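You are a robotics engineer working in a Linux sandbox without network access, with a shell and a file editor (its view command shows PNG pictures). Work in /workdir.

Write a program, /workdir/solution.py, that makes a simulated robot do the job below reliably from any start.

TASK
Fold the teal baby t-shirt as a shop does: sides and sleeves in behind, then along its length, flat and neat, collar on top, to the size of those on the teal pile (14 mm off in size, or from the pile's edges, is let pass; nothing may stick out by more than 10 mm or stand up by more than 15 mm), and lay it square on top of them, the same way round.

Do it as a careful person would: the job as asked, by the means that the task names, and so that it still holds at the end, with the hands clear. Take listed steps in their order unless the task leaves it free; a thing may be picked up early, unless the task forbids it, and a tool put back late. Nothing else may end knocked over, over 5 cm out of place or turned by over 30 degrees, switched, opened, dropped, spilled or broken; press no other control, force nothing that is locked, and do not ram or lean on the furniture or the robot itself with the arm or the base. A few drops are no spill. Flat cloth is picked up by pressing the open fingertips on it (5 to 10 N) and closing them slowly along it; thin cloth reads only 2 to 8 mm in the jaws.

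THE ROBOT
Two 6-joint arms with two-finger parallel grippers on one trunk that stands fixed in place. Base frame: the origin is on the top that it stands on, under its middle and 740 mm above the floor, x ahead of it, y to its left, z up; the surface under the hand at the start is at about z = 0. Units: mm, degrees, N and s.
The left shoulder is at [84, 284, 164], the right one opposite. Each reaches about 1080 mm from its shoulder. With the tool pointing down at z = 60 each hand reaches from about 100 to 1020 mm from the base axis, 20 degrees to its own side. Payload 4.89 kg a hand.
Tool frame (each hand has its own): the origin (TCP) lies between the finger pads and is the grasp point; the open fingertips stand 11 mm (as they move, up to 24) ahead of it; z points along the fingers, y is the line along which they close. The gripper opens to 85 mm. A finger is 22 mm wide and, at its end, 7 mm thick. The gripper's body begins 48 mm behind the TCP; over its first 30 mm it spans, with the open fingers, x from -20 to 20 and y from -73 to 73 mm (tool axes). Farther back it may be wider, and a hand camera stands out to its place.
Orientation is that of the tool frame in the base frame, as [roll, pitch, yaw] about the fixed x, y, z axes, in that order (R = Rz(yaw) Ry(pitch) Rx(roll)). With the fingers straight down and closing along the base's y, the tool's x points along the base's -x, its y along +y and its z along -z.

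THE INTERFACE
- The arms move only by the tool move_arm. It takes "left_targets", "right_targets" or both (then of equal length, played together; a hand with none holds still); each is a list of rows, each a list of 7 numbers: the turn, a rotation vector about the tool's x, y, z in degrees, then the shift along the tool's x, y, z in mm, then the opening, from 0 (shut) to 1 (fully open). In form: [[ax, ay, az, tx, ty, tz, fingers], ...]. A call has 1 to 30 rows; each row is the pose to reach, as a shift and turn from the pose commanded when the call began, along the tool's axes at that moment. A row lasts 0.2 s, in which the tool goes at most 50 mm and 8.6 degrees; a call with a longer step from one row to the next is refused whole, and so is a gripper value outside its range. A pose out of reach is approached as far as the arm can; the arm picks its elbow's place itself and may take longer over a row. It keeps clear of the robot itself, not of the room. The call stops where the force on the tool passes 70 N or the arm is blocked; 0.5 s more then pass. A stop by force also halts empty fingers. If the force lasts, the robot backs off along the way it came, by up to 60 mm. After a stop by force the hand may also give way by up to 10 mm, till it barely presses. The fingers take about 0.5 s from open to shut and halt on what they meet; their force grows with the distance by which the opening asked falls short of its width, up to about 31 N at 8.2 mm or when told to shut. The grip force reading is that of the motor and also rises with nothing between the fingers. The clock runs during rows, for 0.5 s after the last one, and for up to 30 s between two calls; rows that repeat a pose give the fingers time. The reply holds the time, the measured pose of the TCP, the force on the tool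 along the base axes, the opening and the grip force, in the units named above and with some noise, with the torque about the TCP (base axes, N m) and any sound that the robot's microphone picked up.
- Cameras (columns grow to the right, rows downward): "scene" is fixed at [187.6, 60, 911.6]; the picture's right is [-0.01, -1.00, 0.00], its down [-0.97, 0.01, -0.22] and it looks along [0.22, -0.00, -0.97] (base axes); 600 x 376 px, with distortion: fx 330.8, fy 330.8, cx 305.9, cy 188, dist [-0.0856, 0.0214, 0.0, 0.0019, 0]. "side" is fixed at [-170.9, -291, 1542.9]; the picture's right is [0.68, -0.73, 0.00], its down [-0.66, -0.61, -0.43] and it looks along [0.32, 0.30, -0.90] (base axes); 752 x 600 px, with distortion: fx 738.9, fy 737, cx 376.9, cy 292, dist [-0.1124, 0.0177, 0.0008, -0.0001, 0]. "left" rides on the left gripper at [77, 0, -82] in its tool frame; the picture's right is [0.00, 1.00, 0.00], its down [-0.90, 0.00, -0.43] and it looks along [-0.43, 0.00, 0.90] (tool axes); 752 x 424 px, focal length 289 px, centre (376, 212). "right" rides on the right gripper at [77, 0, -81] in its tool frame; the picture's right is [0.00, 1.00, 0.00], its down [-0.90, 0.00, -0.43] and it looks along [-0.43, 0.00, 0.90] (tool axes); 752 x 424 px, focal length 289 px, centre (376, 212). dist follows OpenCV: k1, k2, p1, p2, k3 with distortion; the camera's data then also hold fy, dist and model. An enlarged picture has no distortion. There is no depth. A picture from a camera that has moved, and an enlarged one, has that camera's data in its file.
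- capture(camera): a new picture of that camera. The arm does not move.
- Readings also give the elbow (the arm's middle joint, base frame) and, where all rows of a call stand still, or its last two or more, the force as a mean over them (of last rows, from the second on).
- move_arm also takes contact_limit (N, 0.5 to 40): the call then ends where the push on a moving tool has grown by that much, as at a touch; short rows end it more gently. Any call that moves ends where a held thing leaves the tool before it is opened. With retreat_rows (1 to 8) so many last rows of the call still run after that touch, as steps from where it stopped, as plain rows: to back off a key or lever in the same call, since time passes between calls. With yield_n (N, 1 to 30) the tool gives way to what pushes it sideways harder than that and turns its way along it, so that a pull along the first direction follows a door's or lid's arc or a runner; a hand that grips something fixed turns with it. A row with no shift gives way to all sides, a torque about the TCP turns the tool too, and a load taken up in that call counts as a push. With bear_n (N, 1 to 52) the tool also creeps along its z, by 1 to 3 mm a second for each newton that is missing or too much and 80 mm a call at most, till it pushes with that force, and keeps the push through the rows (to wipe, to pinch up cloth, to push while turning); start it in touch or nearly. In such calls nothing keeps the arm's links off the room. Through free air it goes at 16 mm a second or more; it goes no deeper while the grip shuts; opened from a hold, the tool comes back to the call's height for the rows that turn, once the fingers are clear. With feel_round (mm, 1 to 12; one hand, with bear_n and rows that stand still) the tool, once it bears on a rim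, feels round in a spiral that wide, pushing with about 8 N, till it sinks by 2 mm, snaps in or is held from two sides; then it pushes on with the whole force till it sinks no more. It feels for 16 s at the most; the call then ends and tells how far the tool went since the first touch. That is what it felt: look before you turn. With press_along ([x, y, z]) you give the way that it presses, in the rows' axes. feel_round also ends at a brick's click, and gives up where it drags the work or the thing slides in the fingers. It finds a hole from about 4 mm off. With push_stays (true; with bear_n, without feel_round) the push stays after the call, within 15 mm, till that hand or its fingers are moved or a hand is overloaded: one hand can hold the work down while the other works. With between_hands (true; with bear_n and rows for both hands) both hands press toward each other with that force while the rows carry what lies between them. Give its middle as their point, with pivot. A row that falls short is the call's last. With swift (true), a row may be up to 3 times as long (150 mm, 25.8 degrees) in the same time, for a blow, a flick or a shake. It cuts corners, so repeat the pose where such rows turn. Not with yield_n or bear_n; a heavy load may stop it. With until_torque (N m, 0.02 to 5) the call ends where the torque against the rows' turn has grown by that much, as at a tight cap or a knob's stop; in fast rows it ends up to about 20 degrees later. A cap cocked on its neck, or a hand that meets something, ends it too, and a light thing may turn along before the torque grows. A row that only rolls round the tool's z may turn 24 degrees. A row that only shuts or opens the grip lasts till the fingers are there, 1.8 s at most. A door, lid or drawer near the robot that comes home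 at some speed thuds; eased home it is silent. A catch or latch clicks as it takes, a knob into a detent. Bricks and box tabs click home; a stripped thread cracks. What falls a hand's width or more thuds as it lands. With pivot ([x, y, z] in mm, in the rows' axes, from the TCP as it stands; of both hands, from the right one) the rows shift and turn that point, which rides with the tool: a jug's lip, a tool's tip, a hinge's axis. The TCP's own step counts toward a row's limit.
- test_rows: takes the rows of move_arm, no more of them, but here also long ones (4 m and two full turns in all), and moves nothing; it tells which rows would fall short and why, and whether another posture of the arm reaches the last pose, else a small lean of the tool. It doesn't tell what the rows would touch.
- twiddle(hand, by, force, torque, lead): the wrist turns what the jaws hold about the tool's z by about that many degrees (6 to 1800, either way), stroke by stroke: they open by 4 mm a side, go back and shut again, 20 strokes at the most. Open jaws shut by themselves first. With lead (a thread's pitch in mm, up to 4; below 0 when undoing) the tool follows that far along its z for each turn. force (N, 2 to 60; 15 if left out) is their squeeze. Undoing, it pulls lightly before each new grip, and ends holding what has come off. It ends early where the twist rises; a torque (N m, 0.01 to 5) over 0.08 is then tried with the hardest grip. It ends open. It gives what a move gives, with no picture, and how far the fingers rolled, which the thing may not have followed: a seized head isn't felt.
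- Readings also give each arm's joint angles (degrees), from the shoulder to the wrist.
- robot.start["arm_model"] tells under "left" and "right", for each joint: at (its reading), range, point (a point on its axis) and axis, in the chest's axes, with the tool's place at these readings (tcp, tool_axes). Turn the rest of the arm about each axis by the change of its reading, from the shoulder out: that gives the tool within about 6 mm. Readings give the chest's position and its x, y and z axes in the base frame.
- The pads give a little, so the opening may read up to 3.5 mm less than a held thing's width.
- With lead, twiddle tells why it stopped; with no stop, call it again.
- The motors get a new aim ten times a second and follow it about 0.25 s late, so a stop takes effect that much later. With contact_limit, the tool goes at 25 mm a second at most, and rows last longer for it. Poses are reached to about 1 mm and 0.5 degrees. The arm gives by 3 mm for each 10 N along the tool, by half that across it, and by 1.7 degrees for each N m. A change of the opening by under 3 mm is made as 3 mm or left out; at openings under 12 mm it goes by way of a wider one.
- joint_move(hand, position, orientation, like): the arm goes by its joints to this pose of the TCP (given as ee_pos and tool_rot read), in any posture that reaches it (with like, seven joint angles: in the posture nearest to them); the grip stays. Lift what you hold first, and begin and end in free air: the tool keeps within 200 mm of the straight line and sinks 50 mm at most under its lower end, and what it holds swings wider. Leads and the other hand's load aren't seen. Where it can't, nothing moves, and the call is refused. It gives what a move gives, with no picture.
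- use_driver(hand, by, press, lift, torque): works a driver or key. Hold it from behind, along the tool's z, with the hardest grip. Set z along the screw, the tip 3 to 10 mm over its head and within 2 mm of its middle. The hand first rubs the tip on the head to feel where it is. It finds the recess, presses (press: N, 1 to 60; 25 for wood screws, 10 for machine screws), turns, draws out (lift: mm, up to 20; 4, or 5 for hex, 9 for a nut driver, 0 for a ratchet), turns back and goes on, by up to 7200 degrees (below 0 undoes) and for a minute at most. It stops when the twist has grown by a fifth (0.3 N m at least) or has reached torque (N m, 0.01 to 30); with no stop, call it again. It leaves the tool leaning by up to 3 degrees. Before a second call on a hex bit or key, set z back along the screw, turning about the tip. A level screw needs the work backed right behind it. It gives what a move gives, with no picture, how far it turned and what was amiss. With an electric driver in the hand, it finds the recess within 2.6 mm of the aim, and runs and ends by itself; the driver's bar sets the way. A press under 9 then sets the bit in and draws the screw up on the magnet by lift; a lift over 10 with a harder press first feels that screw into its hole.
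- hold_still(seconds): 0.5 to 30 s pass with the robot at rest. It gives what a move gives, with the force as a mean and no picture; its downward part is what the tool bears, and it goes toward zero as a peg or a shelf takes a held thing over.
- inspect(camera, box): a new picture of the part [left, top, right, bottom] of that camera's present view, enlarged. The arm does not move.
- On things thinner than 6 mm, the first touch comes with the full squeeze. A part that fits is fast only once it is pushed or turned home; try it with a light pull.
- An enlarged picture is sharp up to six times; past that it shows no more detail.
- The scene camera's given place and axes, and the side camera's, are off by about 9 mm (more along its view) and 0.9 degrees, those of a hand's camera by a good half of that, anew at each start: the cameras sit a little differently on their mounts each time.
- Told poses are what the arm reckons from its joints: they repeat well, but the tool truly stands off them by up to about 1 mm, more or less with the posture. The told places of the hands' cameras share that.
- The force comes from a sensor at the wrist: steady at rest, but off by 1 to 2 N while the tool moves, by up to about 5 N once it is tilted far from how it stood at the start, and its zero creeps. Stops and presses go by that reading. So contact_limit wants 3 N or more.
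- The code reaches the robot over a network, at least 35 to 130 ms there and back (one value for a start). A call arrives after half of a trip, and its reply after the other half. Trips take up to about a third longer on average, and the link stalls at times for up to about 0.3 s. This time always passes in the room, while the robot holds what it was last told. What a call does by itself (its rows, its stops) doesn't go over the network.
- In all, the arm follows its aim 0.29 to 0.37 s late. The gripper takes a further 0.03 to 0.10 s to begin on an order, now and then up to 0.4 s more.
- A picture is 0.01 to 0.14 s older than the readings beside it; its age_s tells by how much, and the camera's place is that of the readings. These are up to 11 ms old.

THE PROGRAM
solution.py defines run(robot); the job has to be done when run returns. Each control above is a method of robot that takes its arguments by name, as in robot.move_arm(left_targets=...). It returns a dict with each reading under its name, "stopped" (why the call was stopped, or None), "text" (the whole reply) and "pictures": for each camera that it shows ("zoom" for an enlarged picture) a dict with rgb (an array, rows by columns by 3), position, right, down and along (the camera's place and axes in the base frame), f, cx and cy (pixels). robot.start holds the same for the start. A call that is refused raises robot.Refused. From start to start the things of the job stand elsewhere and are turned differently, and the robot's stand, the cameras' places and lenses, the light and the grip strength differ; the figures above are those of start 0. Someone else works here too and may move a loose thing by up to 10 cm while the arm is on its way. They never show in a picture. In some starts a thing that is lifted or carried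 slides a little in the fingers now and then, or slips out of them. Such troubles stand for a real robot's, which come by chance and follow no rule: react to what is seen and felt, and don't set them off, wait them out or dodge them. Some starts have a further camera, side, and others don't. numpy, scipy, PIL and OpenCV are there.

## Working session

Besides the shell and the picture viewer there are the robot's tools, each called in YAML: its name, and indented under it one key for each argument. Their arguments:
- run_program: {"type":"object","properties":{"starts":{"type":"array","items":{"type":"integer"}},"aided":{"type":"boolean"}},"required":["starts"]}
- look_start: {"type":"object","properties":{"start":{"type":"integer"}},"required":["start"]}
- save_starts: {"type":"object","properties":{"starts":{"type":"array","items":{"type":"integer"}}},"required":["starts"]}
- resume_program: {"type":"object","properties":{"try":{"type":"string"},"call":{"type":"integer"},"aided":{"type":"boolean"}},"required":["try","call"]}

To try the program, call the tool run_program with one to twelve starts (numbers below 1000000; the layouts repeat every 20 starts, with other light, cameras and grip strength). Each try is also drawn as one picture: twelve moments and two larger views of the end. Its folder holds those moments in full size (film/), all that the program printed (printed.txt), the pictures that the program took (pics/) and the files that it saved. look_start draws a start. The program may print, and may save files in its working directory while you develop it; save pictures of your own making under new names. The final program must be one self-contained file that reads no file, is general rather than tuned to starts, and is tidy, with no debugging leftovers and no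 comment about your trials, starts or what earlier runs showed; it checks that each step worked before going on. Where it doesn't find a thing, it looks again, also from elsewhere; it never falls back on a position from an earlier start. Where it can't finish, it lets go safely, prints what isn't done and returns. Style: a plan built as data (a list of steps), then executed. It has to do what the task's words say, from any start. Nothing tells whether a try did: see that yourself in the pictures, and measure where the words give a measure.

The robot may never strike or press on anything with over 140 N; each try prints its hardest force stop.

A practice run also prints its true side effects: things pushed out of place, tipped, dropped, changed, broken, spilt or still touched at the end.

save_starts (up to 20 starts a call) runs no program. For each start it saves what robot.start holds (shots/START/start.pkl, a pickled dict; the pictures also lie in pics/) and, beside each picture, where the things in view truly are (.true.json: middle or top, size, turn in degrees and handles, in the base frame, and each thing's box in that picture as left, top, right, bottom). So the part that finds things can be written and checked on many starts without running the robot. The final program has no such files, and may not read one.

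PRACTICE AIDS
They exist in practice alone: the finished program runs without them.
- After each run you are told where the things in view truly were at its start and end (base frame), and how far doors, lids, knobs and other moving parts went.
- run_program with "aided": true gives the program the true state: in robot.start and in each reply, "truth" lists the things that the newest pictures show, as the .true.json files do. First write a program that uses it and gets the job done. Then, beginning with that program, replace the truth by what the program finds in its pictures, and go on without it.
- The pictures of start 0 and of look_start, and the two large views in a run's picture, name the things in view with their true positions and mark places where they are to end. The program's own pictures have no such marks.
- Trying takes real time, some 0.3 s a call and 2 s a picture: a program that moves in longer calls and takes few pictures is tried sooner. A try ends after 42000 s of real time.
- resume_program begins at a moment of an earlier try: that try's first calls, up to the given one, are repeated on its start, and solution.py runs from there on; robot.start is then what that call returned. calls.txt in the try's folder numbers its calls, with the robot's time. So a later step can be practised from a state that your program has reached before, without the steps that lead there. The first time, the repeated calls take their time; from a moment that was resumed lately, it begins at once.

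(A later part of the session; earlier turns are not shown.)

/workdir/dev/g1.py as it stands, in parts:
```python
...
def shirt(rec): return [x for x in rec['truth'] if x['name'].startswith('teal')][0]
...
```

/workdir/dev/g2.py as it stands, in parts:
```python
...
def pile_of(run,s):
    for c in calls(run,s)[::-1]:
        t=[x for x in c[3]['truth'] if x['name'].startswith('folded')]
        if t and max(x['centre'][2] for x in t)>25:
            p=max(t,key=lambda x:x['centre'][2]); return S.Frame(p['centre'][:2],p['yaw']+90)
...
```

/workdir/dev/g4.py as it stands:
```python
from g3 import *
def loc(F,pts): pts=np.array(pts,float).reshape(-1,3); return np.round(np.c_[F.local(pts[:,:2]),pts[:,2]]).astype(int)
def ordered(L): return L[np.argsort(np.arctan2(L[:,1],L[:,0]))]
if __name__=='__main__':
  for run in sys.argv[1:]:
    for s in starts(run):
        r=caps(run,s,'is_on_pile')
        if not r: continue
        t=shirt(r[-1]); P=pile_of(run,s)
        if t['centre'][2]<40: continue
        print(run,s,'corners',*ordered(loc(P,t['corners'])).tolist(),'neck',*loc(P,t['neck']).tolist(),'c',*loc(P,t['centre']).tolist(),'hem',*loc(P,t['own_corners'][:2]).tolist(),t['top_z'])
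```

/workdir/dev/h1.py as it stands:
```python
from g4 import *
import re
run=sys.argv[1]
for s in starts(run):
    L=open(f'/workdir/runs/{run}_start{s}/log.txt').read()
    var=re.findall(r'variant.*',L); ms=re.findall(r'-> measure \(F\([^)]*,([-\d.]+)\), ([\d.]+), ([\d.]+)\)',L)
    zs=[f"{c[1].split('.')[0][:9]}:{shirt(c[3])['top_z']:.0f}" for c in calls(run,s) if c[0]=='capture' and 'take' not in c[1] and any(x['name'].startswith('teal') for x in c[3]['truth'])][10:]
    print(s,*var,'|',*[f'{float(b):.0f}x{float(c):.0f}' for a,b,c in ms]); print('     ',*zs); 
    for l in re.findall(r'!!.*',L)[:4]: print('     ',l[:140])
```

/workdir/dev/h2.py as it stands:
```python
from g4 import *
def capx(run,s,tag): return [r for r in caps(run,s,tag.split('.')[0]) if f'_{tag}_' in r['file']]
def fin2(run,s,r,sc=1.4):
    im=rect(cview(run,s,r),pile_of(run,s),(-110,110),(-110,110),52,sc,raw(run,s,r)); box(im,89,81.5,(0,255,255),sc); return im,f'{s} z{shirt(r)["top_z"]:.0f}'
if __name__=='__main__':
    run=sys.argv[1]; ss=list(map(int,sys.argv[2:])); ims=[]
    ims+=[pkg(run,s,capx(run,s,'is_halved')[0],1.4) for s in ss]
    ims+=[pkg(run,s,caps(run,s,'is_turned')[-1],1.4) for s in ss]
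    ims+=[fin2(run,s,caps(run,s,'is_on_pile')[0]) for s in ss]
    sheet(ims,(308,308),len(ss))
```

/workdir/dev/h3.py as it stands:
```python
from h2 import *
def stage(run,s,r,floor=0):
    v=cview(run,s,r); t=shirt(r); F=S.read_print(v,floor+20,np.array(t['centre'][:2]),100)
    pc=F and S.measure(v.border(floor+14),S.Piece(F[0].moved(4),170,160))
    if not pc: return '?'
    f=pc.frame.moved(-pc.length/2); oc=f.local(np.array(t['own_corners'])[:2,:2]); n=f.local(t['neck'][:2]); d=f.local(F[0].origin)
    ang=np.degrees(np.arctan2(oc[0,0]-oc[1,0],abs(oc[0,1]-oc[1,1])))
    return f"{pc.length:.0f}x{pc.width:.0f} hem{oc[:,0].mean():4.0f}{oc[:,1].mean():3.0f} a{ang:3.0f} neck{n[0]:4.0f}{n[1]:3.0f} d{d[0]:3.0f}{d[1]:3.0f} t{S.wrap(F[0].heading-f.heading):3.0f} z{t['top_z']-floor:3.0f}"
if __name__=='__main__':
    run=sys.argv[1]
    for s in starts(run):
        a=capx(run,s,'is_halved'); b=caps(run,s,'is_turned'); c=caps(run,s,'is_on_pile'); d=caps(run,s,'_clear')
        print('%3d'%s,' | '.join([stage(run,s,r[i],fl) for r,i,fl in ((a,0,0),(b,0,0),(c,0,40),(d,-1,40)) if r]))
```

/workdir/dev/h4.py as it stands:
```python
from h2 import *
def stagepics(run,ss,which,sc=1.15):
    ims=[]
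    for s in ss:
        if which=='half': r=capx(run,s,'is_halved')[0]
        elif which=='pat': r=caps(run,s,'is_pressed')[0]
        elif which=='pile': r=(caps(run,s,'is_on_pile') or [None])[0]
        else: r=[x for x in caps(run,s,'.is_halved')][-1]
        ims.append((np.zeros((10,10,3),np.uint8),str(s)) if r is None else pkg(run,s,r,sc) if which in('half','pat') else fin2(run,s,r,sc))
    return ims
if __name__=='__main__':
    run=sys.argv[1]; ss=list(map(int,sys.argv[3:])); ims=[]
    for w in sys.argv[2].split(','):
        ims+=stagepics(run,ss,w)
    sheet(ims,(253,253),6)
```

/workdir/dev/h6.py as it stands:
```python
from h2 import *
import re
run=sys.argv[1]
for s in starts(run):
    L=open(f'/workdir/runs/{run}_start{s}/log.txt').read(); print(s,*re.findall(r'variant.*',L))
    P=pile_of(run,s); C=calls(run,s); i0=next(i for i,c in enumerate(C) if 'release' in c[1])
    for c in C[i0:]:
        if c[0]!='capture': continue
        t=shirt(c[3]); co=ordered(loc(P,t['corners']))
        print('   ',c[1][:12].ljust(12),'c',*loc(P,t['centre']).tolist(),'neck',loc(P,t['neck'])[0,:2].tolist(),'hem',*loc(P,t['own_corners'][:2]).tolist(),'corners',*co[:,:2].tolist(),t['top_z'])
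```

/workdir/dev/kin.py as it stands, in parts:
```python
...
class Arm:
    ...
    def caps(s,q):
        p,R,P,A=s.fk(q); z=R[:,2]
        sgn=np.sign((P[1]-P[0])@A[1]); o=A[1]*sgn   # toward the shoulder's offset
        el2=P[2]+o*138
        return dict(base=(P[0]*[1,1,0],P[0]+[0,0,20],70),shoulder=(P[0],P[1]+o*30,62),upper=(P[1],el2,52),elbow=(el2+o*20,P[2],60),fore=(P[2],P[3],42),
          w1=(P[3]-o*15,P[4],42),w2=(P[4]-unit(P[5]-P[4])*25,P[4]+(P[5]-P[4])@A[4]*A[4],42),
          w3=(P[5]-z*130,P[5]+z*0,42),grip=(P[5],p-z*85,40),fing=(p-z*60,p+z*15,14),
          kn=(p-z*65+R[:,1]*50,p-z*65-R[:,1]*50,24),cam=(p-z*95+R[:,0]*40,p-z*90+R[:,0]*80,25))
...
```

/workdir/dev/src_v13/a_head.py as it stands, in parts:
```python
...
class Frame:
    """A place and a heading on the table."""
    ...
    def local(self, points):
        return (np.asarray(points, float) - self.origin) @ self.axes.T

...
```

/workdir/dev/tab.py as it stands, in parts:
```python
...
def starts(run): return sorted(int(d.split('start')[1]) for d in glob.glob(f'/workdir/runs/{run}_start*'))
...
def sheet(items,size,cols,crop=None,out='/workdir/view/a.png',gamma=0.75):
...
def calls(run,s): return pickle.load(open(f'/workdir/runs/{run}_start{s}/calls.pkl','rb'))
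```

```bash
cd /workdir/dev; export OMP_NUM_THREADS=1; python h1.py 015; python h6.py 015 | grep -v variant | cut -c1-170; python h3.py 015; cat > h8.py <<'E'
from h4 import *
run=sys.argv[1]; ss=starts(run); ims=[]
for s in ss:
    C=calls(run,s); i0=next(i for i,c in enumerate(C) if 'measure_pile' in c[1])
    f=[c[3]['file'] for c in C[:i0] if c[0]=='capture'][-1]
    ims.append(pkg(run,s,[r for r in caps(run,s,'') if r['file']==f][0],1.15))
for s in ss: ims.append(fin2(run,s,caps(run,s,'')[-1],1.15))
sheet(ims,(253,253),6)
E
python h8.py 015
```

```text
140 variant 0 | 354x151 168x156 170x158 172x159 169x154 174x163 173x163
      side_is_i:24 side_is_i:27 is_halved:37 is_turned:35 is_presse:27 lay_on_pi:27 _moved2:236 is_on_pil:68 is_presse:68
141 variant 0 | 354x148 168x150 168x152 169x152 170x154 173x153 173x153
      side_is_i:20 side_is_i:27 is_halved:37 is_turned:35 is_presse:34 lay_on_pi:34 _moved2:242 is_on_pil:69 is_presse:68
142 variant 1 | 354x153 170x156 169x157 170x157 170x155 173x161 170x155 174x162 174x161
      true_came:8 true_came:8 true_came:8 true_came:8 side_is_i:23 side_is_i:26 is_halved:36 is_turned:36 is_presse:29 lay_on_pi:29 _moved2:243 is_on_pil:29 lay_on_pi:29 _moved2:234 is_on_pil:70 is_presse:69
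      !! let_go Trouble('the pile has been moved')
143 variant 0 | 354x150 168x157 168x157 168x157 169x159 172x159 172x159
      side_is_i:25 side_is_i:29 is_halved:37 is_turned:36 is_presse:29 lay_on_pi:29 _moved2:235 is_on_pil:71 is_presse:71
145 variant 0 | 353x151 167x155 166x154 168x156 169x154 174x159 174x160
      side_is_i:25 side_is_i:31 is_halved:39 is_turned:38 is_presse:35 lay_on_pi:35 _moved2:234 is_on_pil:72 is_presse:71
146 variant 0 | 354x151 164x153 165x153 166x154 169x154 174x158 174x157 174x157
      side_is_i:21 side_is_i:25 is_halved:37 is_turned:35 is_presse:31 lay_on_pi:31 _moved2:246 is_on_pil:74 is_on_pil:74 is_on_pil:74
      !! let_go Trouble('the shirt has come to lie askew on the pile')
      !! let_go Trouble('the shirt has come to lie askew on the pile')
      !! let_go None
148 variant 0 | 354x150 165x152 166x152 166x152 168x154 172x153 172x153
      side_is_i:17 side_is_i:29 is_halved:36 is_turned:32 is_presse:29 lay_on_pi:29 _moved2:239 is_on_pil:71 is_presse:71
149 variant 0 | 354x150 163x152 164x151 165x151 170x155 169x154 169x154
      side_is_i:24 side_is_i:26 is_halved:39 is_turned:37 is_presse:30 lay_on_pi:30 _moved2:240 is_on_pil:74 is_presse:73
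151 variant 1 | 353x153 168x158 170x156 171x158 171x156 171x164 171x156 180x167 179x167
      side_is_i:22 side_is_i:29 is_halved:34 is_turned:33 is_presse:28 lay_on_pi:28 _moved2:229 is_on_pil:29 lay_on_pi:29 _moved2:229 is_on_pil:71 is_presse:69
      !! let_go Trouble('the pile has been moved')
154 variant 0 | 354x149 165x151 166x149 167x150 170x155 170x152 170x152
      side_is_i:17 side_is_i:28 is_halved:35 is_turned:32 is_presse:29 lay_on_pi:29 _moved2:244 is_on_pil:70 is_presse:68
156 variant 0 | 354x148 166x154 167x154 168x154 170x156 168x158 168x158
      side_is_i:20 side_is_i:28 is_halved:36 is_turned:35 is_presse:32 lay_on_pi:32 _moved2:236 is_on_pil:73 is_presse:72
157 variant 0 | 354x153 166x155 166x155 166x155 169x155 170x158 170x158
      side_is_i:25 side_is_i:31 is_halved:36 is_turned:34 is_presse:30 lay_on_pi:30 _moved2:243 is_on_pil:69 is_presse:67
    is_on_pile.i c [-15, -1, 51] neck [54, 6] hem [83, 30, 51] [81, -35, 51] corners [-87, -76] [82, -80] [80, 77] [-93, 67] 68.0
    is_pressed.i c [-15, -1, 50] neck [55, 5] hem [83, 30, 51] [81, -35, 51] corners [-87, -76] [83, -82] [80, 77] [-93, 67] 68.0
    is_on_pile.i c [-12, 0, 51] neck [62, -2] hem [86, 34, 50] [84, -31, 51] corners [-89, -74] [84, -78] [83, 81] [-88, 70] 69.0
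    is_pressed.i c [-12, 0, 51] neck [61, -3] hem [86, 34, 50] [83, -31, 51] corners [-89, -74] [85, -78] [83, 81] [-88, 70] 68.0
    is_on_pile.i c [37, 392, 11] neck [111, 380] hem [139, 402, 10] [120, 341, 12] corners [109, 296] [147, 446] [-18, 477] [-52, 338] 29.0
    lay_on_pile. c [37, 392, 11] neck [111, 380] hem [139, 402, 10] [120, 341, 12] corners [109, 296] [147, 446] [-18, 477] [-52, 338] 29.0
    lay_on_pile. c [37, 392, 11] neck [111, 380] hem [139, 402, 10] [120, 341, 12] corners [109, 296] [147, 446] [-18, 477] [-52, 338] 29.0
    lay_on_pile. c [37, 392, 11] neck [111, 380] hem [139, 402, 10] [120, 341, 12] corners [109, 296] [147, 446] [-18, 477] [-52, 338] 29.0
    _moved2.pile c [-19, 4, 151] neck [-10, 16] hem [1, 50, 224] [2, -29, 204] corners [-52, -58] [-3, -71] [-17, 88] [-51, 69] 234.0
    is_on_pile.i c [-8, 3, 51] neck [63, 6] hem [93, 32, 51] [86, -37, 51] corners [-90, -65] [80, -84] [93, 75] [-75, 78] 70.0
    is_pressed.i c [-8, 3, 50] neck [62, 6] hem [93, 31, 50] [84, -38, 51] corners [-90, -65] [81, -84] [93, 75] [-75, 78] 69.0
    is_on_pile.i c [-11, -1, 51] neck [58, -7] hem [85, 36, 51] [83, -31, 52] corners [-88, -76] [87, -78] [84, 83] [-83, 69] 71.0
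    is_pressed.i c [-11, -1, 51] neck [58, -7] hem [85, 35, 51] [83, -31, 52] corners [-88, -76] [87, -78] [84, 83] [-83, 68] 71.0
    is_on_pile.i c [-15, -2, 52] neck [58, -1] hem [82, 32, 51] [81, -29, 52] corners [-84, -82] [84, -76] [81, 78] [-88, 68] 72.0
    is_pressed.i c [-15, -2, 51] neck [58, -1] hem [82, 33, 51] [80, -29, 52] corners [-85, -82] [84, -77] [80, 79] [-88, 68] 71.0
    is_on_pile.i c [3, 3, 52] neck [66, 3] hem [101, 39, 42] [83, -12, 55] corners [-70, -71] [104, -56] [93, 83] [-69, 72] 74.0
    is_on_pile.i c [3, 3, 52] neck [66, 3] hem [101, 39, 42] [83, -12, 55] corners [-70, -71] [104, -56] [93, 83] [-69, 72] 74.0
    is_on_pile.i c [3, 3, 52] neck [66, 3] hem [101, 39, 42] [83, -12, 55] corners [-70, -71] [104, -56] [93, 83] [-69, 72] 74.0
    is_on_pile.i c [-12, 3, 52] neck [59, 6] hem [82, 38, 51] [84, -27, 52] corners [-83, -71] [84, -76] [80, 84] [-88, 73] 71.0
    is_pressed.i c [-12, 3, 51] neck [59, 6] hem [82, 38, 51] [84, -28, 52] corners [-83, -71] [84, -76] [80, 84] [-88, 73] 71.0
    is_on_pile.i c [-11, 1, 52] neck [67, 2] hem [81, 37, 51] [81, -23, 51] corners [-85, -74] [85, -72] [76, 83] [-82, 69] 74.0
    is_pressed.i c [-11, 1, 51] neck [67, 2] hem [80, 38, 51] [81, -23, 51] corners [-85, -74] [86, -73] [77, 84] [-82, 69] 73.0
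    is_on_pile.i c [89, 257, 11] neck [161, 276] hem [179, 304, 10] [189, 240, 12] corners [195, 192] [170, 349] [31, 166] [1, 312] 29.0
    lay_on_pile. c [89, 257, 11] neck [161, 276] hem [179, 304, 10] [189, 240, 12] corners [195, 192] [170, 349] [31, 166] [1, 312] 29.0
    lay_on_pile. c [89, 257, 11] neck [161, 276] hem [179, 304, 10] [189, 240, 12] corners [195, 192] [170, 349] [31, 166] [1, 312] 29.0
    lay_on_pile. c [89, 257, 11] neck [161, 276] hem [179, 304, 10] [189, 240, 12] corners [195, 192] [170, 349] [31, 166] [1, 312] 29.0
    _moved2.pile c [-23, -2, 150] neck [-14, 13] hem [2, 47, 221] [2, -34, 205] corners [-68, -62] [-12, -82] [-13, 80] [-45, 71] 229.0
    is_on_pile.i c [-15, -5, 51] neck [57, 8] hem [79, 32, 51] [82, -40, 53] corners [-87, -88] [80, -86] [76, 74] [-97, 63] 71.0
    is_pressed.i c [-16, -4, 50] neck [57, 8] hem [79, 32, 51] [81, -40, 53] corners [-87, -87] [81, -86] [77, 74] [-97, 63] 69.0
    is_on_pile.i c [-11, 2, 51] neck [62, 4] hem [83, 34, 51] [84, -28, 52] corners [-88, -70] [82, -77] [85, 80] [-85, 73] 70.0
    is_pressed.i c [-11, 2, 51] neck [63, 3] hem [83, 35, 51] [83, -29, 52] corners [-88, -70] [83, -77] [84, 82] [-85, 74] 68.0
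    is_on_pile.i c [-7, 3, 51] neck [64, -2] hem [83, 40, 51] [83, -25, 51] corners [-83, -69] [86, -73] [81, 84] [-76, 75] 73.0
    is_pressed.i c [-7, 3, 51] neck [65, -3] hem [84, 39, 51] [83, -25, 52] corners [-83, -69] [86, -73] [81, 86] [-76, 75] 72.0
    is_on_pile.i c [-9, 0, 51] neck [68, 3] hem [85, 34, 51] [84, -30, 52] corners [-83, -79] [84, -77] [86, 79] [-85, 70] 69.0
    is_pressed.i c [-9, 0, 50] neck [68, 2] hem [85, 34, 50] [83, -29, 52] corners [-83, -79] [84, -77] [85, 80] [-85, 70] 67.0
140 168x156 hem 166 -2 a  5 neck 152 -0 d 69 -3 t -1 z 37 | 170x158 hem 166 -4 a  7 neck 149  3 d 68 -3 t -0 z 35 | 175x164 hem 174 -7 a  5 neck 147  3 d 64 -3 t -2 z 28
141 168x150 hem 164  2 a  4 neck 144 -1 d 71 -2 t -3 z 37 | 168x152 hem 165 -1 a  6 neck 150  0 d 71 -2 t -3 z 35 | 174x153 hem 174  0 a  3 neck 151 -3 d 69 -3 t -5 z 29
142 169x156 hem 162 -1 a  4 neck 160 -1 d 77 -1 t -3 z 36 | 169x157 hem 163 -1 a  5 neck 160  0 d 77 -1 t -2 z 36 | ?
143 168x157 hem 165  3 a  2 neck 154-12 d 70 -9 t -6 z 37 | 168x157 hem 163  3 a  4 neck 151 -7 d 70 -8 t -5 z 36 | 172x159 hem 172  4 a  3 neck 146 -5 d 67 -6 t -7 z 31
145 167x155 hem 165 -0 a -5 neck 148  0 d 70 -5 t -1 z 39 | 166x154 hem 162 -1 a -1 neck 147  3 d 69 -5 t -1 z 38 | 174x160 hem 174 -2 a  3 neck 150 -4 d 67 -3 t -3 z 32
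146 164x153 hem 157  1 a  0 neck 155 -1 d 74 -3 t -4 z 37 | 165x153 hem 160  2 a  2 neck 155 -1 d 75 -4 t -3 z 35 | 175x159 hem 169  8 a 21 neck 143 -1 d 63 -1 t -3 z 34
148 165x152 hem 163 -2 a -3 neck 140  1 d 72 -1 t -5 z 36 | 166x152 hem 162 -0 a -1 neck 149  3 d 73 -2 t -4 z 32 | 173x154 hem 174  1 a  1 neck 150  2 d 69 -1 t -5 z 31
149 163x152 hem 161  1 a -2 neck 156 -8 d 70 -5 t -3 z 39 | 164x151 hem 158  1 a -0 neck 153 -5 d 72 -5 t -3 z 37 | 169x153 hem 169  2 a  3 neck 154 -2 d 71 -5 t -7 z 34
151 167x158 hem 167  1 a -0 neck 149  0 d 72 -3 t -2 z 34 | 170x156 hem 164 -3 a  3 neck 151  3 d 72 -3 t -1 z 33 | ?
154 165x151 hem 161  2 a -5 neck 156 -6 d 74 -4 t -4 z 35 | 167x149 hem 165  1 a -3 neck 157 -3 d 75 -4 t -4 z 32 | 171x152 hem 172  2 a -0 neck 151  3 d 68 -2 t -2 z 30
156 166x154 hem 159  3 a -3 neck 141 -7 d 72 -6 t -5 z 36 | 167x154 hem 161  2 a -0 neck 154 -8 d 72 -8 t -5 z 35 | 168x157 hem 167  4 a  1 neck 148 -5 d 72 -8 t -7 z 33
157 166x155 hem 160 -0 a -1 neck 153 -6 d 73 -4 t -5 z 36 | 166x155 hem 164  0 a -0 neck 155 -1 d 74 -3 t -4 z 34 | 171x158 hem 172 -2 a  3 neck 155 -1 d 72 -2 t -3 z 29
```

View /workdir/view/a.png

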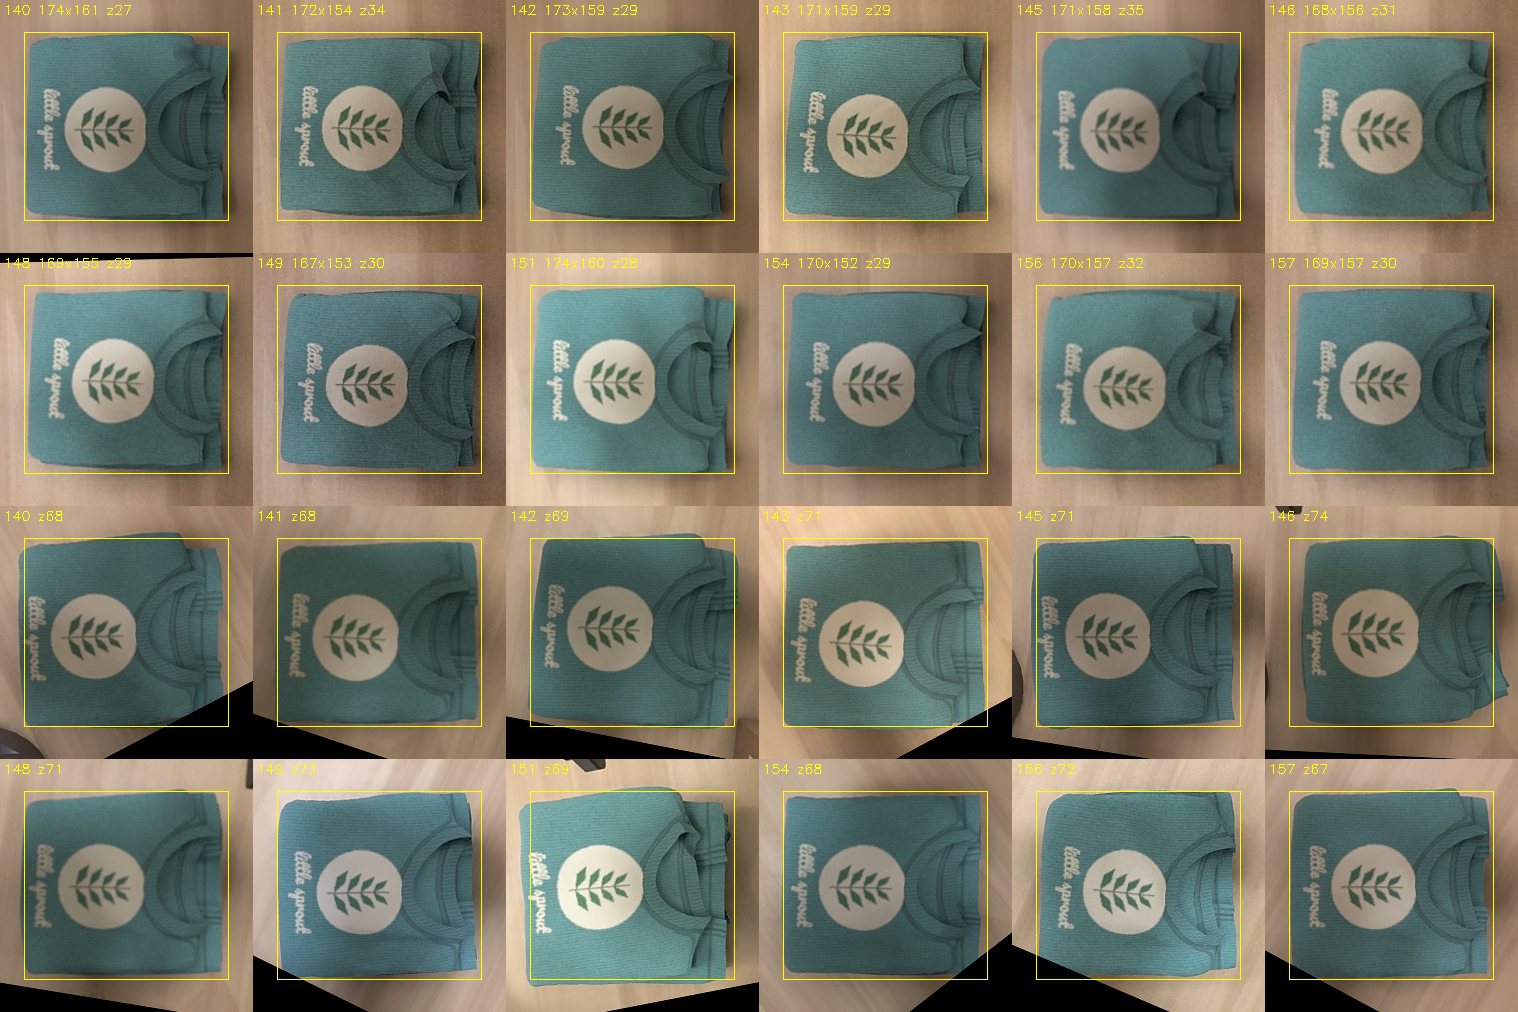

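```bash
cd /workdir/dev; export OMP_NUM_THREADS=1; cat > h9.py <<'E'
from h2 import *
for a in sys.argv[1:]:
    run,s=a.split(':'); s=int(s); C=calls(run,s); P=pile_of(run,s); print('==',a)
    i0=max(i for i,c in enumerate(C) if 'measure_pile' in c[1])
    for c in C[i0+1:i0+14]:
        r=c[3]
        if c[0]=='move_arm':
            ex=[l for l in r['text'].split('\n') if not any(k in l for k in ('left_','right_','chest','t: '))]
            print('  ',c[1][-14:].ljust(14),'t',r['t'],*[f"{h[0]} {loc(P,r[h+'_ee_pos'])[0].tolist()} w{r[h+'_grip_width']} F{np.round(r[h+'_wrist_force']).astype(int).tolist()}" for h in S.HANDS],' '.join(ex)[:150])
        elif any(x['name'].startswith('teal') for x in r['truth']) and 'take' not in c[1]:
            t=shirt(r); print('     c',*loc(P,t['centre']).tolist(),'neck',*loc(P,t['neck']).tolist(),'hem',*loc(P,t['own_corners'][:2]).tolist(),'cuffs',*loc(P,t['own_corners'][2:]).tolist(),t['top_z'])
E
python h9.py 015:146 013:106 014:126 015:145 015:141
```

```text
== 015:146
   y_on_pile.take t 121.6 l [161, 435, 81] w42.9 F[0, 0, 0] r [156, 313, 80] w42.6 F[0, 0, 0] left joints allow a turn about the tool's z of: [110.0, -240.0] right joints allow a turn about the tool's z of: [230.0, -110.0]
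   y_on_pile.take t 122.9 l [161, 434, 32] w42.9 F[0, 0, 1] r [156, 312, 32] w42.6 F[0, 0, 1] left joints allow a turn about the tool's z of: [110.0, -230.0] right joints allow a turn about the tool's z of: [230.0, -110.0]
   take.press     t 124.4 l [159, 434, 26] w42.9 F[1, 0, 2] r [155, 312, 26] w42.9 F[1, 0, 6] left joints allow a turn about the tool's z of: [110.0, -230.0] right joints allow a turn about the tool's z of: [230.0, -110.0]
   take.press     t 125.9 l [159, 434, 26] w42.9 F[1, 0, 6] r [155, 312, 26] w42.9 F[2, 0, 6] left joints allow a turn about the tool's z of: [110.0, -230.0] right joints allow a turn about the tool's z of: [230.0, -110.0]
   take.press     t 129.8 l [142, 435, 31] w9.5 F[3, -2, 8] r [136, 314, 29] w9.1 F[2, 0, 8] left joints allow a turn about the tool's z of: [110.0, -230.0] right joints allow a turn about the tool's z of: [230.0, -110.0]
   y_on_pile.lift t 132.2 l [73, 440, 231] w8.4 F[0, -1, 0] r [69, 314, 231] w8.4 F[0, 0, 0] left joints allow a turn about the tool's z of: [110.0, -230.0] right joints allow a turn about the tool's z of: [230.0, -110.0]
   _on_pile.bring t 136.1 l [-8, 79, 227] w8.4 F[1, -1, 0] r [-4, -45, 230] w8.4 F[0, 1, -1] left joints allow a turn about the tool's z of: [140.0, -200.0] right joints allow a turn about the tool's z of: [260.0, -80.0]
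     c [-21, 3, 157] neck [-10, 10, 229] hem [4, 48, 233] [-1, -19, 217] cuffs [-32, 38, 160] [-19, -31, 176] 246.0
   _on_pile.lower t 140.1 l [35, 68, 114] w8.4 F[0, 0, 1] r [38, -58, 114] w8.4 F[0, 1, 0] left joints allow a turn about the tool's z of: [140.0, -200.0] right joints allow a turn about the tool's z of: [290.0, -50.0]
   n_pile.release t 142.1 l [57, 69, 142] w46.7 F[0, 0, 0] r [61, -56, 142] w47.1 F[0, 0, 0] left joints allow a turn about the tool's z of: [140.0, -200.0] right joints allow a turn about the tool's z of: [290.0, -60.0]
   pile.is_halved t 145.8 l [98, 652, 210] w85.1 F[0, 0, 0] r [19, 53, 194] w85.1 F[0, 0, 0] left joints allow a turn about the tool's z of: [120.0, -220.0] right joints allow a turn about the tool's z of: [250.0, -90.0]
== 013:106
   y_on_pile.take t 129.9 l [162, 431, 80] w42.0 F[0, 1, 0] r [145, 310, 80] w42.4 F[0, 0, 0] left joints allow a turn about the tool's z of: [110.0, -240.0] right joints allow a turn about the tool's z of: [230.0, -110.0]
   y_on_pile.take t 131.5 l [163, 431, 33] w42.0 F[0, 0, 0] r [145, 310, 33] w42.4 F[0, 0, 0] left joints allow a turn about the tool's z of: [110.0, -240.0] right joints allow a turn about the tool's z of: [230.0, -110.0]
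   take.press     t 133.1 l [162, 430, 26] w42.0 F[0, 1, 5] r [144, 311, 29] w43.3 F[2, -1, 7] left joints allow a turn about the tool's z of: [110.0, -240.0] right joints allow a turn about the tool's z of: [230.0, -110.0]
   take.press     t 137.1 l [143, 433, 30] w8.8 F[3, 0, 8] r [126, 311, 30] w8.4 F[2, 1, 7] left joints allow a turn about the tool's z of: [110.0, -240.0] right joints allow a turn about the tool's z of: [230.0, -110.0]
   y_on_pile.lift t 139.8 l [75, 440, 228] w8.0 F[0, 1, 0] r [58, 315, 228] w8.0 F[0, 1, -1] left joints allow a turn about the tool's z of: [110.0, -230.0] right joints allow a turn about the tool's z of: [220.0, -120.0]
   _on_pile.bring t 143.5 l [-4, 82, 225] w8.0 F[0, -3, -3] r [-10, -41, 225] w8.0 F[1, 2, 0] left joints allow a turn about the tool's z of: [140.0, -200.0] right joints allow a turn about the tool's z of: [260.0, -80.0]
     c [-20, 4, 157] neck [-3, 14, 222] hem [4, 48, 232] [-2, -23, 199] cuffs [-20, 38, 164] [-28, -15, 169] 245.0
   _on_pile.lower t 147.6 l [39, 71, 113] w8.0 F[0, 0, -1] r [33, -56, 114] w7.6 F[0, 0, 0] left joints allow a turn about the tool's z of: [140.0, -200.0] right joints allow a turn about the tool's z of: [290.0, -60.0]
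   n_pile.release t 149.8 l [62, 70, 142] w46.3 F[0, 0, -1] r [55, -56, 141] w46.1 F[0, 0, -1] left joints allow a turn about the tool's z of: [140.0, -200.0] right joints allow a turn about the tool's z of: [280.0, -60.0]
   pile.is_halved t 153.6 l [102, 653, 210] w85.3 F[0, 0, 0] r [19, 57, 194] w85.3 F[0, 0, -1] left joints allow a turn about the tool's z of: [120.0, -220.0] right joints allow a turn about the tool's z of: [250.0, -90.0]
     c [7, 1, 52] neck [72, 3, 46] hem [103, 37, 40] [99, -27, 44] cuffs [-3, 33, 55] [21, -14, 49] 74.0
== 014:126
   y_on_pile.take t 130.8 l [175, 418, 78] w60.7 F[0, 1, 0] r [140, 299, 78] w59.6 F[0, 0, 0] left joints allow a turn about the tool's z of: [100.0, -240.0] right joints allow a turn about the tool's z of: [220.0, -120.0]
   y_on_pile.take t 132.4 l [176, 417, 31] w60.7 F[0, 0, 1] r [141, 300, 30] w59.6 F[-1, 0, 0] left joints allow a turn about the tool's z of: [100.0, -240.0] right joints allow a turn about the tool's z of: [220.0, -120.0]
   take.press     t 134.0 l [176, 417, 24] w60.7 F[0, 2, 4] r [140, 300, 24] w60.5 F[0, -1, 6] left joints allow a turn about the tool's z of: [100.0, -240.0] right joints allow a turn about the tool's z of: [220.0, -120.0]
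   take.press     t 138.6 l [148, 423, 28] w6.4 F[2, 0, 5] r [114, 305, 30] w8.4 F[2, 0, 8] left joints allow a turn about the tool's z of: [100.0, -240.0] right joints allow a turn about the tool's z of: [220.0, -120.0]
   y_on_pile.lift t 141.2 l [82, 440, 221] w5.9 F[0, 0, 0] r [47, 318, 221] w7.9 F[0, 1, -1] left joints allow a turn about the tool's z of: [100.0, -240.0] right joints allow a turn about the tool's z of: [220.0, -130.0]
   _on_pile.bring t 145.0 l [-9, 83, 217] w5.9 F[0, 0, -1] r [-15, -42, 221] w7.9 F[-1, 2, 2] left joints allow a turn about the tool's z of: [140.0, -200.0] right joints allow a turn about the tool's z of: [260.0, -80.0]
     c [-24, 1, 147] neck [-23, 8, 215] hem [1, 52, 233] [-8, -18, 205] cuffs [-29, 22, 136] [-7, 6, 149] 235.0
   _on_pile.lower t 149.0 l [28, 71, 113] w5.9 F[-1, 0, 1] r [19, -57, 113] w7.9 F[-1, 1, 0] left joints allow a turn about the tool's z of: [140.0, -200.0] right joints allow a turn about the tool's z of: [290.0, -50.0]
   n_pile.release t 151.2 l [60, 68, 136] w64.9 F[0, 1, -1] r [51, -56, 137] w64.5 F[0, 0, 0] left joints allow a turn about the tool's z of: [140.0, -200.0] right joints allow a turn about the tool's z of: [280.0, -60.0]
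   bda>.is_halved t 155.0 l [99, 652, 210] w84.7 F[0, 0, 1] r [18, 57, 194] w85.1 F[0, -1, 0] left joints allow a turn about the tool's z of: [120.0, -220.0] right joints allow a turn about the tool's z of: [250.0, -90.0]
     c [-14, 2, 52] neck [49, 2, 46] hem [87, 38, 52] [89, -19, 52] cuffs [-27, 22, 63] [-7, 6, 45] 76.0
== 015:145
   y_on_pile.take t 130.0 l [219, 381, 80] w53.1 F[0, 1, 0] r [195, 262, 81] w49.6 F[0, -1, 0] left joints allow a turn about the tool's z of: [110.0, -240.0] right joints allow a turn about the tool's z of: [230.0, -110.0]
   y_on_pile.take t 131.4 l [220, 381, 32] w53.1 F[-1, 0, 1] r [196, 261, 32] w49.6 F[0, 0, 1] left joints allow a turn about the tool's z of: [110.0, -240.0] right joints allow a turn about the tool's z of: [230.0, -110.0]
   take.press     t 133.0 l [219, 381, 25] w53.6 F[-1, 1, 5] r [195, 261, 25] w50.5 F[1, -1, 7] left joints allow a turn about the tool's z of: [110.0, -240.0] right joints allow a turn about the tool's z of: [230.0, -110.0]
   take.press     t 137.1 l [196, 385, 31] w8.4 F[2, -1, 8] r [173, 266, 30] w8.7 F[2, 0, 8] left joints allow a turn about the tool's z of: [110.0, -240.0] right joints allow a turn about the tool's z of: [230.0, -110.0]
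   y_on_pile.lift t 139.7 l [130, 401, 224] w8.1 F[0, 0, 0] r [106, 277, 223] w8.4 F[0, 0, 0] left joints allow a turn about the tool's z of: [110.0, -230.0] right joints allow a turn about the tool's z of: [230.0, -120.0]
   _on_pile.bring t 143.5 l [-9, 77, 219] w7.5 F[0, -1, 0] r [-3, -48, 221] w8.4 F[-1, 2, 2] left joints allow a turn about the tool's z of: [150.0, -190.0] right joints allow a turn about the tool's z of: [260.0, -80.0]
     c [-25, 0, 148] neck [-21, 0, 226] hem [0, 47, 228] [2, -24, 208] cuffs [-33, 39, 150] [-10, -12, 149] 234.0
   _on_pile.lower t 147.4 l [28, 65, 112] w7.5 F[-1, 0, 1] r [32, -61, 112] w8.1 F[-1, 0, 0] left joints allow a turn about the tool's z of: [150.0, -190.0] right joints allow a turn about the tool's z of: [290.0, -50.0]
   n_pile.release t 149.5 l [57, 65, 138] w57.1 F[-1, 0, 0] r [59, -60, 139] w57.1 F[0, 0, 0] left joints allow a turn about the tool's z of: [150.0, -190.0] right joints allow a turn about the tool's z of: [290.0, -60.0]
   pile.is_halved t 153.2 l [177, 611, 212] w85.3 F[-1, 0, 0] r [37, 51, 193] w83.2 F[0, 0, 0] left joints allow a turn about the tool's z of: [120.0, -220.0] right joints allow a turn about the tool's z of: [250.0, -100.0]
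     c [-15, -2, 52] neck [58, -1, 46] hem [82, 32, 51] [81, -29, 52] cuffs [-21, 38, 55] [-9, -16, 45] 72.0
== 015:141
   y_on_pile.take t 122.6 l [258, 406, 79] w52.9 F[0, 0, 0] r [211, 293, 79] w50.7 F[-1, 0, 0] left joints allow a turn about the tool's z of: [100.0, -240.0] right joints allow a turn about the tool's z of: [230.0, -110.0]
   y_on_pile.take t 123.9 l [257, 405, 32] w52.9 F[0, 0, 0] r [212, 291, 32] w50.7 F[0, 0, 0] left joints allow a turn about the tool's z of: [100.0, -240.0] right joints allow a turn about the tool's z of: [230.0, -110.0]
   take.press     t 125.4 l [257, 406, 25] w53.3 F[0, 1, 5] r [211, 293, 26] w51.4 F[0, -2, 6] left joints allow a turn about the tool's z of: [100.0, -240.0] right joints allow a turn about the tool's z of: [230.0, -110.0]
   take.press     t 129.3 l [236, 413, 31] w7.8 F[2, 1, 7] r [190, 301, 30] w8.9 F[1, 0, 8] left joints allow a turn about the tool's z of: [100.0, -240.0] right joints allow a turn about the tool's z of: [230.0, -120.0]
   y_on_pile.lift t 131.7 l [174, 442, 224] w7.8 F[0, -1, -1] r [126, 323, 224] w8.5 F[-1, 1, 0] left joints allow a turn about the tool's z of: [110.0, -240.0] right joints allow a turn about the tool's z of: [220.0, -120.0]
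   _on_pile.bring t 136.0 l [-8, 80, 220] w7.8 F[-1, -1, -2] r [-8, -45, 222] w8.1 F[-1, 2, 0] left joints allow a turn about the tool's z of: [160.0, -180.0] right joints allow a turn about the tool's z of: [280.0, -60.0]
     c [-22, 3, 150] neck [-21, -1, 228] hem [4, 45, 227] [-5, -23, 211] cuffs [-35, 51, 153] [-11, -16, 152] 242.0
   _on_pile.lower t 139.6 l [29, 68, 112] w7.0 F[-1, 1, 0] r [32, -59, 113] w8.1 F[0, 0, 0] left joints allow a turn about the tool's z of: [160.0, -180.0] right joints allow a turn about the tool's z of: [300.0, -40.0]
   n_pile.release t 141.6 l [56, 67, 139] w57.4 F[-1, 0, 0] r [57, -59, 139] w57.0 F[0, 0, 0] left joints allow a turn about the tool's z of: [160.0, -180.0] right joints allow a turn about the tool's z of: [300.0, -40.0]
   pile.is_halved t 145.5 l [255, 635, 212] w83.2 F[0, 0, 0] r [18, 52, 193] w83.2 F[1, 0, 0] left joints allow a turn about the tool's z of: [120.0, -220.0] right joints allow a turn about the tool's z of: [260.0, -80.0]
     c [-12, 0, 51] neck [62, -2, 46] hem [86, 34, 50] [84, -31, 51] cuffs [-16, 50, 57] [-7, -20, 51] 69.0
```

```bash
cd /workdir/dev; export OMP_NUM_THREADS=1; cat > h10.py <<'E'
from h3 import *
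import re,pickle
rows=[]
for run in sys.argv[1:]:
  for s in starts(run):
    C=calls(run,s); P=pile_of(run,s); L=open(f'/workdir/runs/{run}_start{s}/log.txt').read()
    tk=re.findall(r'-> take \{left: \(\[([-\d.]+), ([-\d.]+)\], ([-\d.]+), [-\d.]+, \(([\d.]+).*right: \(\[([-\d.]+), ([-\d.]+)\], [-\d.]+, [-\d.]+, \(([\d.]+)',L)[3]; tk=np.array(tk,float)
    i0=next(i for i,c in enumerate(C) if 'measure_pile' in c[1]); t0=shirt([c for c in C[:i0] if c[0]=='capture'][-1][3])
    if sum('release' in c[1] for c in C)>1: continue
    F=S.Frame(t0['centre'][:2],tk[2]); e=F.local([tk[:2],tk[4:6]])[:,0]; hem=F.local(np.array(t0['own_corners'])[:2,:2])[:,0]; nk=F.local(t0['neck'][:2])[0]
    lo=[c[3] for c in C if 'lower' in c[1]][-1]; g=[lo[h+'_grip_width'] for h in S.HANDS]; hu=[loc(P,lo[h+'_ee_pos'])[0,0] for h in S.HANDS]
    i1=next(i for i,c in enumerate(C) if 'release' in c[1]); t=shirt(next(c for c in C[i1:] if c[0]=='capture')[3]); co=ordered(loc(P,t['corners']))
    rows.append((tk[3]+tk[6],f"{run} {s} span {tk[3]:.0f} {tk[6]:.0f} edge-hem {e[0]-hem.mean():3.0f} {e[1]-hem.mean():3.0f} hem-neck {hem.mean()-nk:3.0f} gap {g} hands {hu[0]} {hu[1]} | rear {co[3,0]} {co[0,0]} front {co[2,0]} {co[1,0]} hem {loc(P,t['own_corners'][:2])[:,0].tolist()} neck {loc(P,t['neck'])[0,0]} z {t['top_z']:.0f}"))
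for r in sorted(rows): print(r[1])
E
python h10.py 013 014 015
```

```text
013 103 span 42 42 edge-hem   6   2 hem-neck   2 gap [7.6, 7.6] hands 35 32 | rear -76 -79 front 85 85 hem [87, 85] neck 74 z 72
013 105 span 42 42 edge-hem   6   5 hem-neck   2 gap [7.6, 8.2] hands 40 37 | rear -75 -74 front 88 93 hem [93, 93] neck 76 z 70
013 106 span 42 42 edge-hem   6  -0 hem-neck   1 gap [8.0, 7.6] hands 39 33 | rear -69 -69 front 96 93 hem [103, 99] neck 72 z 74
013 108 span 42 42 edge-hem  10   4 hem-neck  -7 gap [5.9, 8.5] hands 36 29 | rear -77 -84 front 74 77 hem [77, 75] neck 75 z 71
013 109 span 42 42 edge-hem   6   4 hem-neck   6 gap [5.1, 7.7] hands 40 36 | rear -87 -86 front 79 83 hem [84, 82] neck 68 z 71
013 117 span 42 42 edge-hem   5   6 hem-neck   2 gap [7.9, 6.7] hands 38 37 | rear -66 -85 front 92 79 hem [89, 83] neck 78 z 72
013 101 span 42 42 edge-hem   8   4 hem-neck   1 gap [6.4, 8.4] hands 41 36 | rear -84 -87 front 80 82 hem [82, 79] neck 73 z 73
015 146 span 43 42 edge-hem   7   7 hem-neck   5 gap [8.4, 8.4] hands 35 38 | rear -69 -70 front 93 104 hem [101, 83] neck 66 z 74
013 113 span 44 42 edge-hem   7   6 hem-neck   7 gap [7.8, 8.1] hands 40 38 | rear -69 -79 front 86 88 hem [88, 84] neck 73 z 71
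013 119 span 45 42 edge-hem   5   1 hem-neck   9 gap [8.0, 7.7] hands 36 36 | rear -81 -84 front 87 86 hem [88, 84] neck 67 z 71
013 100 span 45 42 edge-hem   6   4 hem-neck   7 gap [6.5, 7.6] hands 38 39 | rear -79 -83 front 83 84 hem [86, 82] neck 72 z 70
014 125 span 42 46 edge-hem   4   8 hem-neck   7 gap [8.5, 8.2] hands 34 36 | rear -82 -85 front 83 88 hem [83, 83] neck 65 z 70
015 149 span 46 42 edge-hem   9   5 hem-neck   4 gap [7.9, 7.9] hands 34 37 | rear -82 -85 front 76 85 hem [81, 81] neck 67 z 74
015 157 span 46 42 edge-hem   5   1 hem-neck   9 gap [7.7, 7.7] hands 33 37 | rear -85 -83 front 86 84 hem [85, 84] neck 68 z 69
013 111 span 46 43 edge-hem   9   6 hem-neck   6 gap [7.2, 8.4] hands 36 38 | rear -81 -81 front 86 89 hem [87, 85] neck 69 z 72
015 154 span 47 43 edge-hem   6   2 hem-neck   7 gap [7.7, 7.7] hands 32 35 | rear -85 -88 front 85 82 hem [83, 84] neck 62 z 70
014 120 span 47 44 edge-hem   8   6 hem-neck   4 gap [7.2, 8.0] hands 33 35 | rear -78 -85 front 90 84 hem [88, 82] neck 68 z 72
015 148 span 49 44 edge-hem   7   3 hem-neck  13 gap [7.6, 7.6] hands 31 34 | rear -88 -83 front 80 84 hem [82, 84] neck 59 z 71
014 130 span 47 47 edge-hem   6   7 hem-neck   7 gap [7.9, 7.6] hands 35 34 | rear -69 -85 front 89 83 hem [87, 83] neck 68 z 72
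015 156 span 46 49 edge-hem   6   9 hem-neck   8 gap [7.3, 7.7] hands 32 35 | rear -76 -83 front 81 86 hem [83, 83] neck 64 z 73
014 124 span 50 46 edge-hem   6   1 hem-neck  11 gap [8.2, 8.2] hands 33 33 | rear -80 -82 front 85 85 hem [87, 83] neck 61 z 69
014 131 span 50 48 edge-hem   5   3 hem-neck  13 gap [7.2, 8.0] hands 31 33 | rear -85 -86 front 83 84 hem [86, 83] neck 61 z 71
014 133 span 54 45 edge-hem   8  -1 hem-neck  14 gap [7.1, 8.1] hands 30 31 | rear -83 -90 front 88 79 hem [86, 82] neck 66 z 70
015 143 span 50 52 edge-hem   6   8 hem-neck  12 gap [8.1, 8.1] hands 31 29 | rear -83 -88 front 84 87 hem [85, 83] neck 58 z 71
015 145 span 53 50 edge-hem   9   5 hem-neck  15 gap [7.5, 8.1] hands 28 32 | rear -88 -84 front 81 84 hem [82, 81] neck 58 z 72
015 141 span 52 51 edge-hem   7   5 hem-neck  15 gap [7.0, 8.1] hands 29 32 | rear -88 -89 front 83 84 hem [86, 84] neck 62 z 69
014 121 span 55 48 edge-hem  10   2 hem-neck  13 gap [6.6, 8.2] hands 31 30 | rear -72 -86 front 96 83 hem [96, 87] neck 65 z 73
014 138 span 53 51 edge-hem   6   3 hem-neck  18 gap [7.6, 8.1] hands 30 31 | rear -80 -89 front 85 78 hem [84, 82] neck 57 z 71
014 122 span 54 54 edge-hem   4   4 hem-neck  17 gap [8.0, 7.6] hands 29 28 | rear -72 -92 front 91 84 hem [91, 86] neck 60 z 71
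014 127 span 56 54 edge-hem   7   6 hem-neck  12 gap [6.8, 7.5] hands 27 27 | rear -87 -88 front 85 83 hem [84, 81] neck 61 z 69
015 140 span 58 52 edge-hem   9   3 hem-neck  17 gap [7.6, 7.3] hands 26 29 | rear -93 -87 front 80 82 hem [83, 81] neck 54 z 68
013 114 span 58 52 edge-hem  11   5 hem-neck  16 gap [7.0, 7.8] hands 29 28 | rear -85 -91 front 86 82 hem [85, 80] neck 56 z 73
014 132 span 60 57 edge-hem   7   2 hem-neck  24 gap [7.7, 8.8] hands 25 23 | rear -88 -88 front 89 85 hem [88, 87] neck 55 z 71
014 126 span 60 60 edge-hem  13   5 hem-neck  24 gap [5.9, 7.9] hands 28 19 | rear -92 -78 front 81 94 hem [87, 89] neck 49 z 76
```

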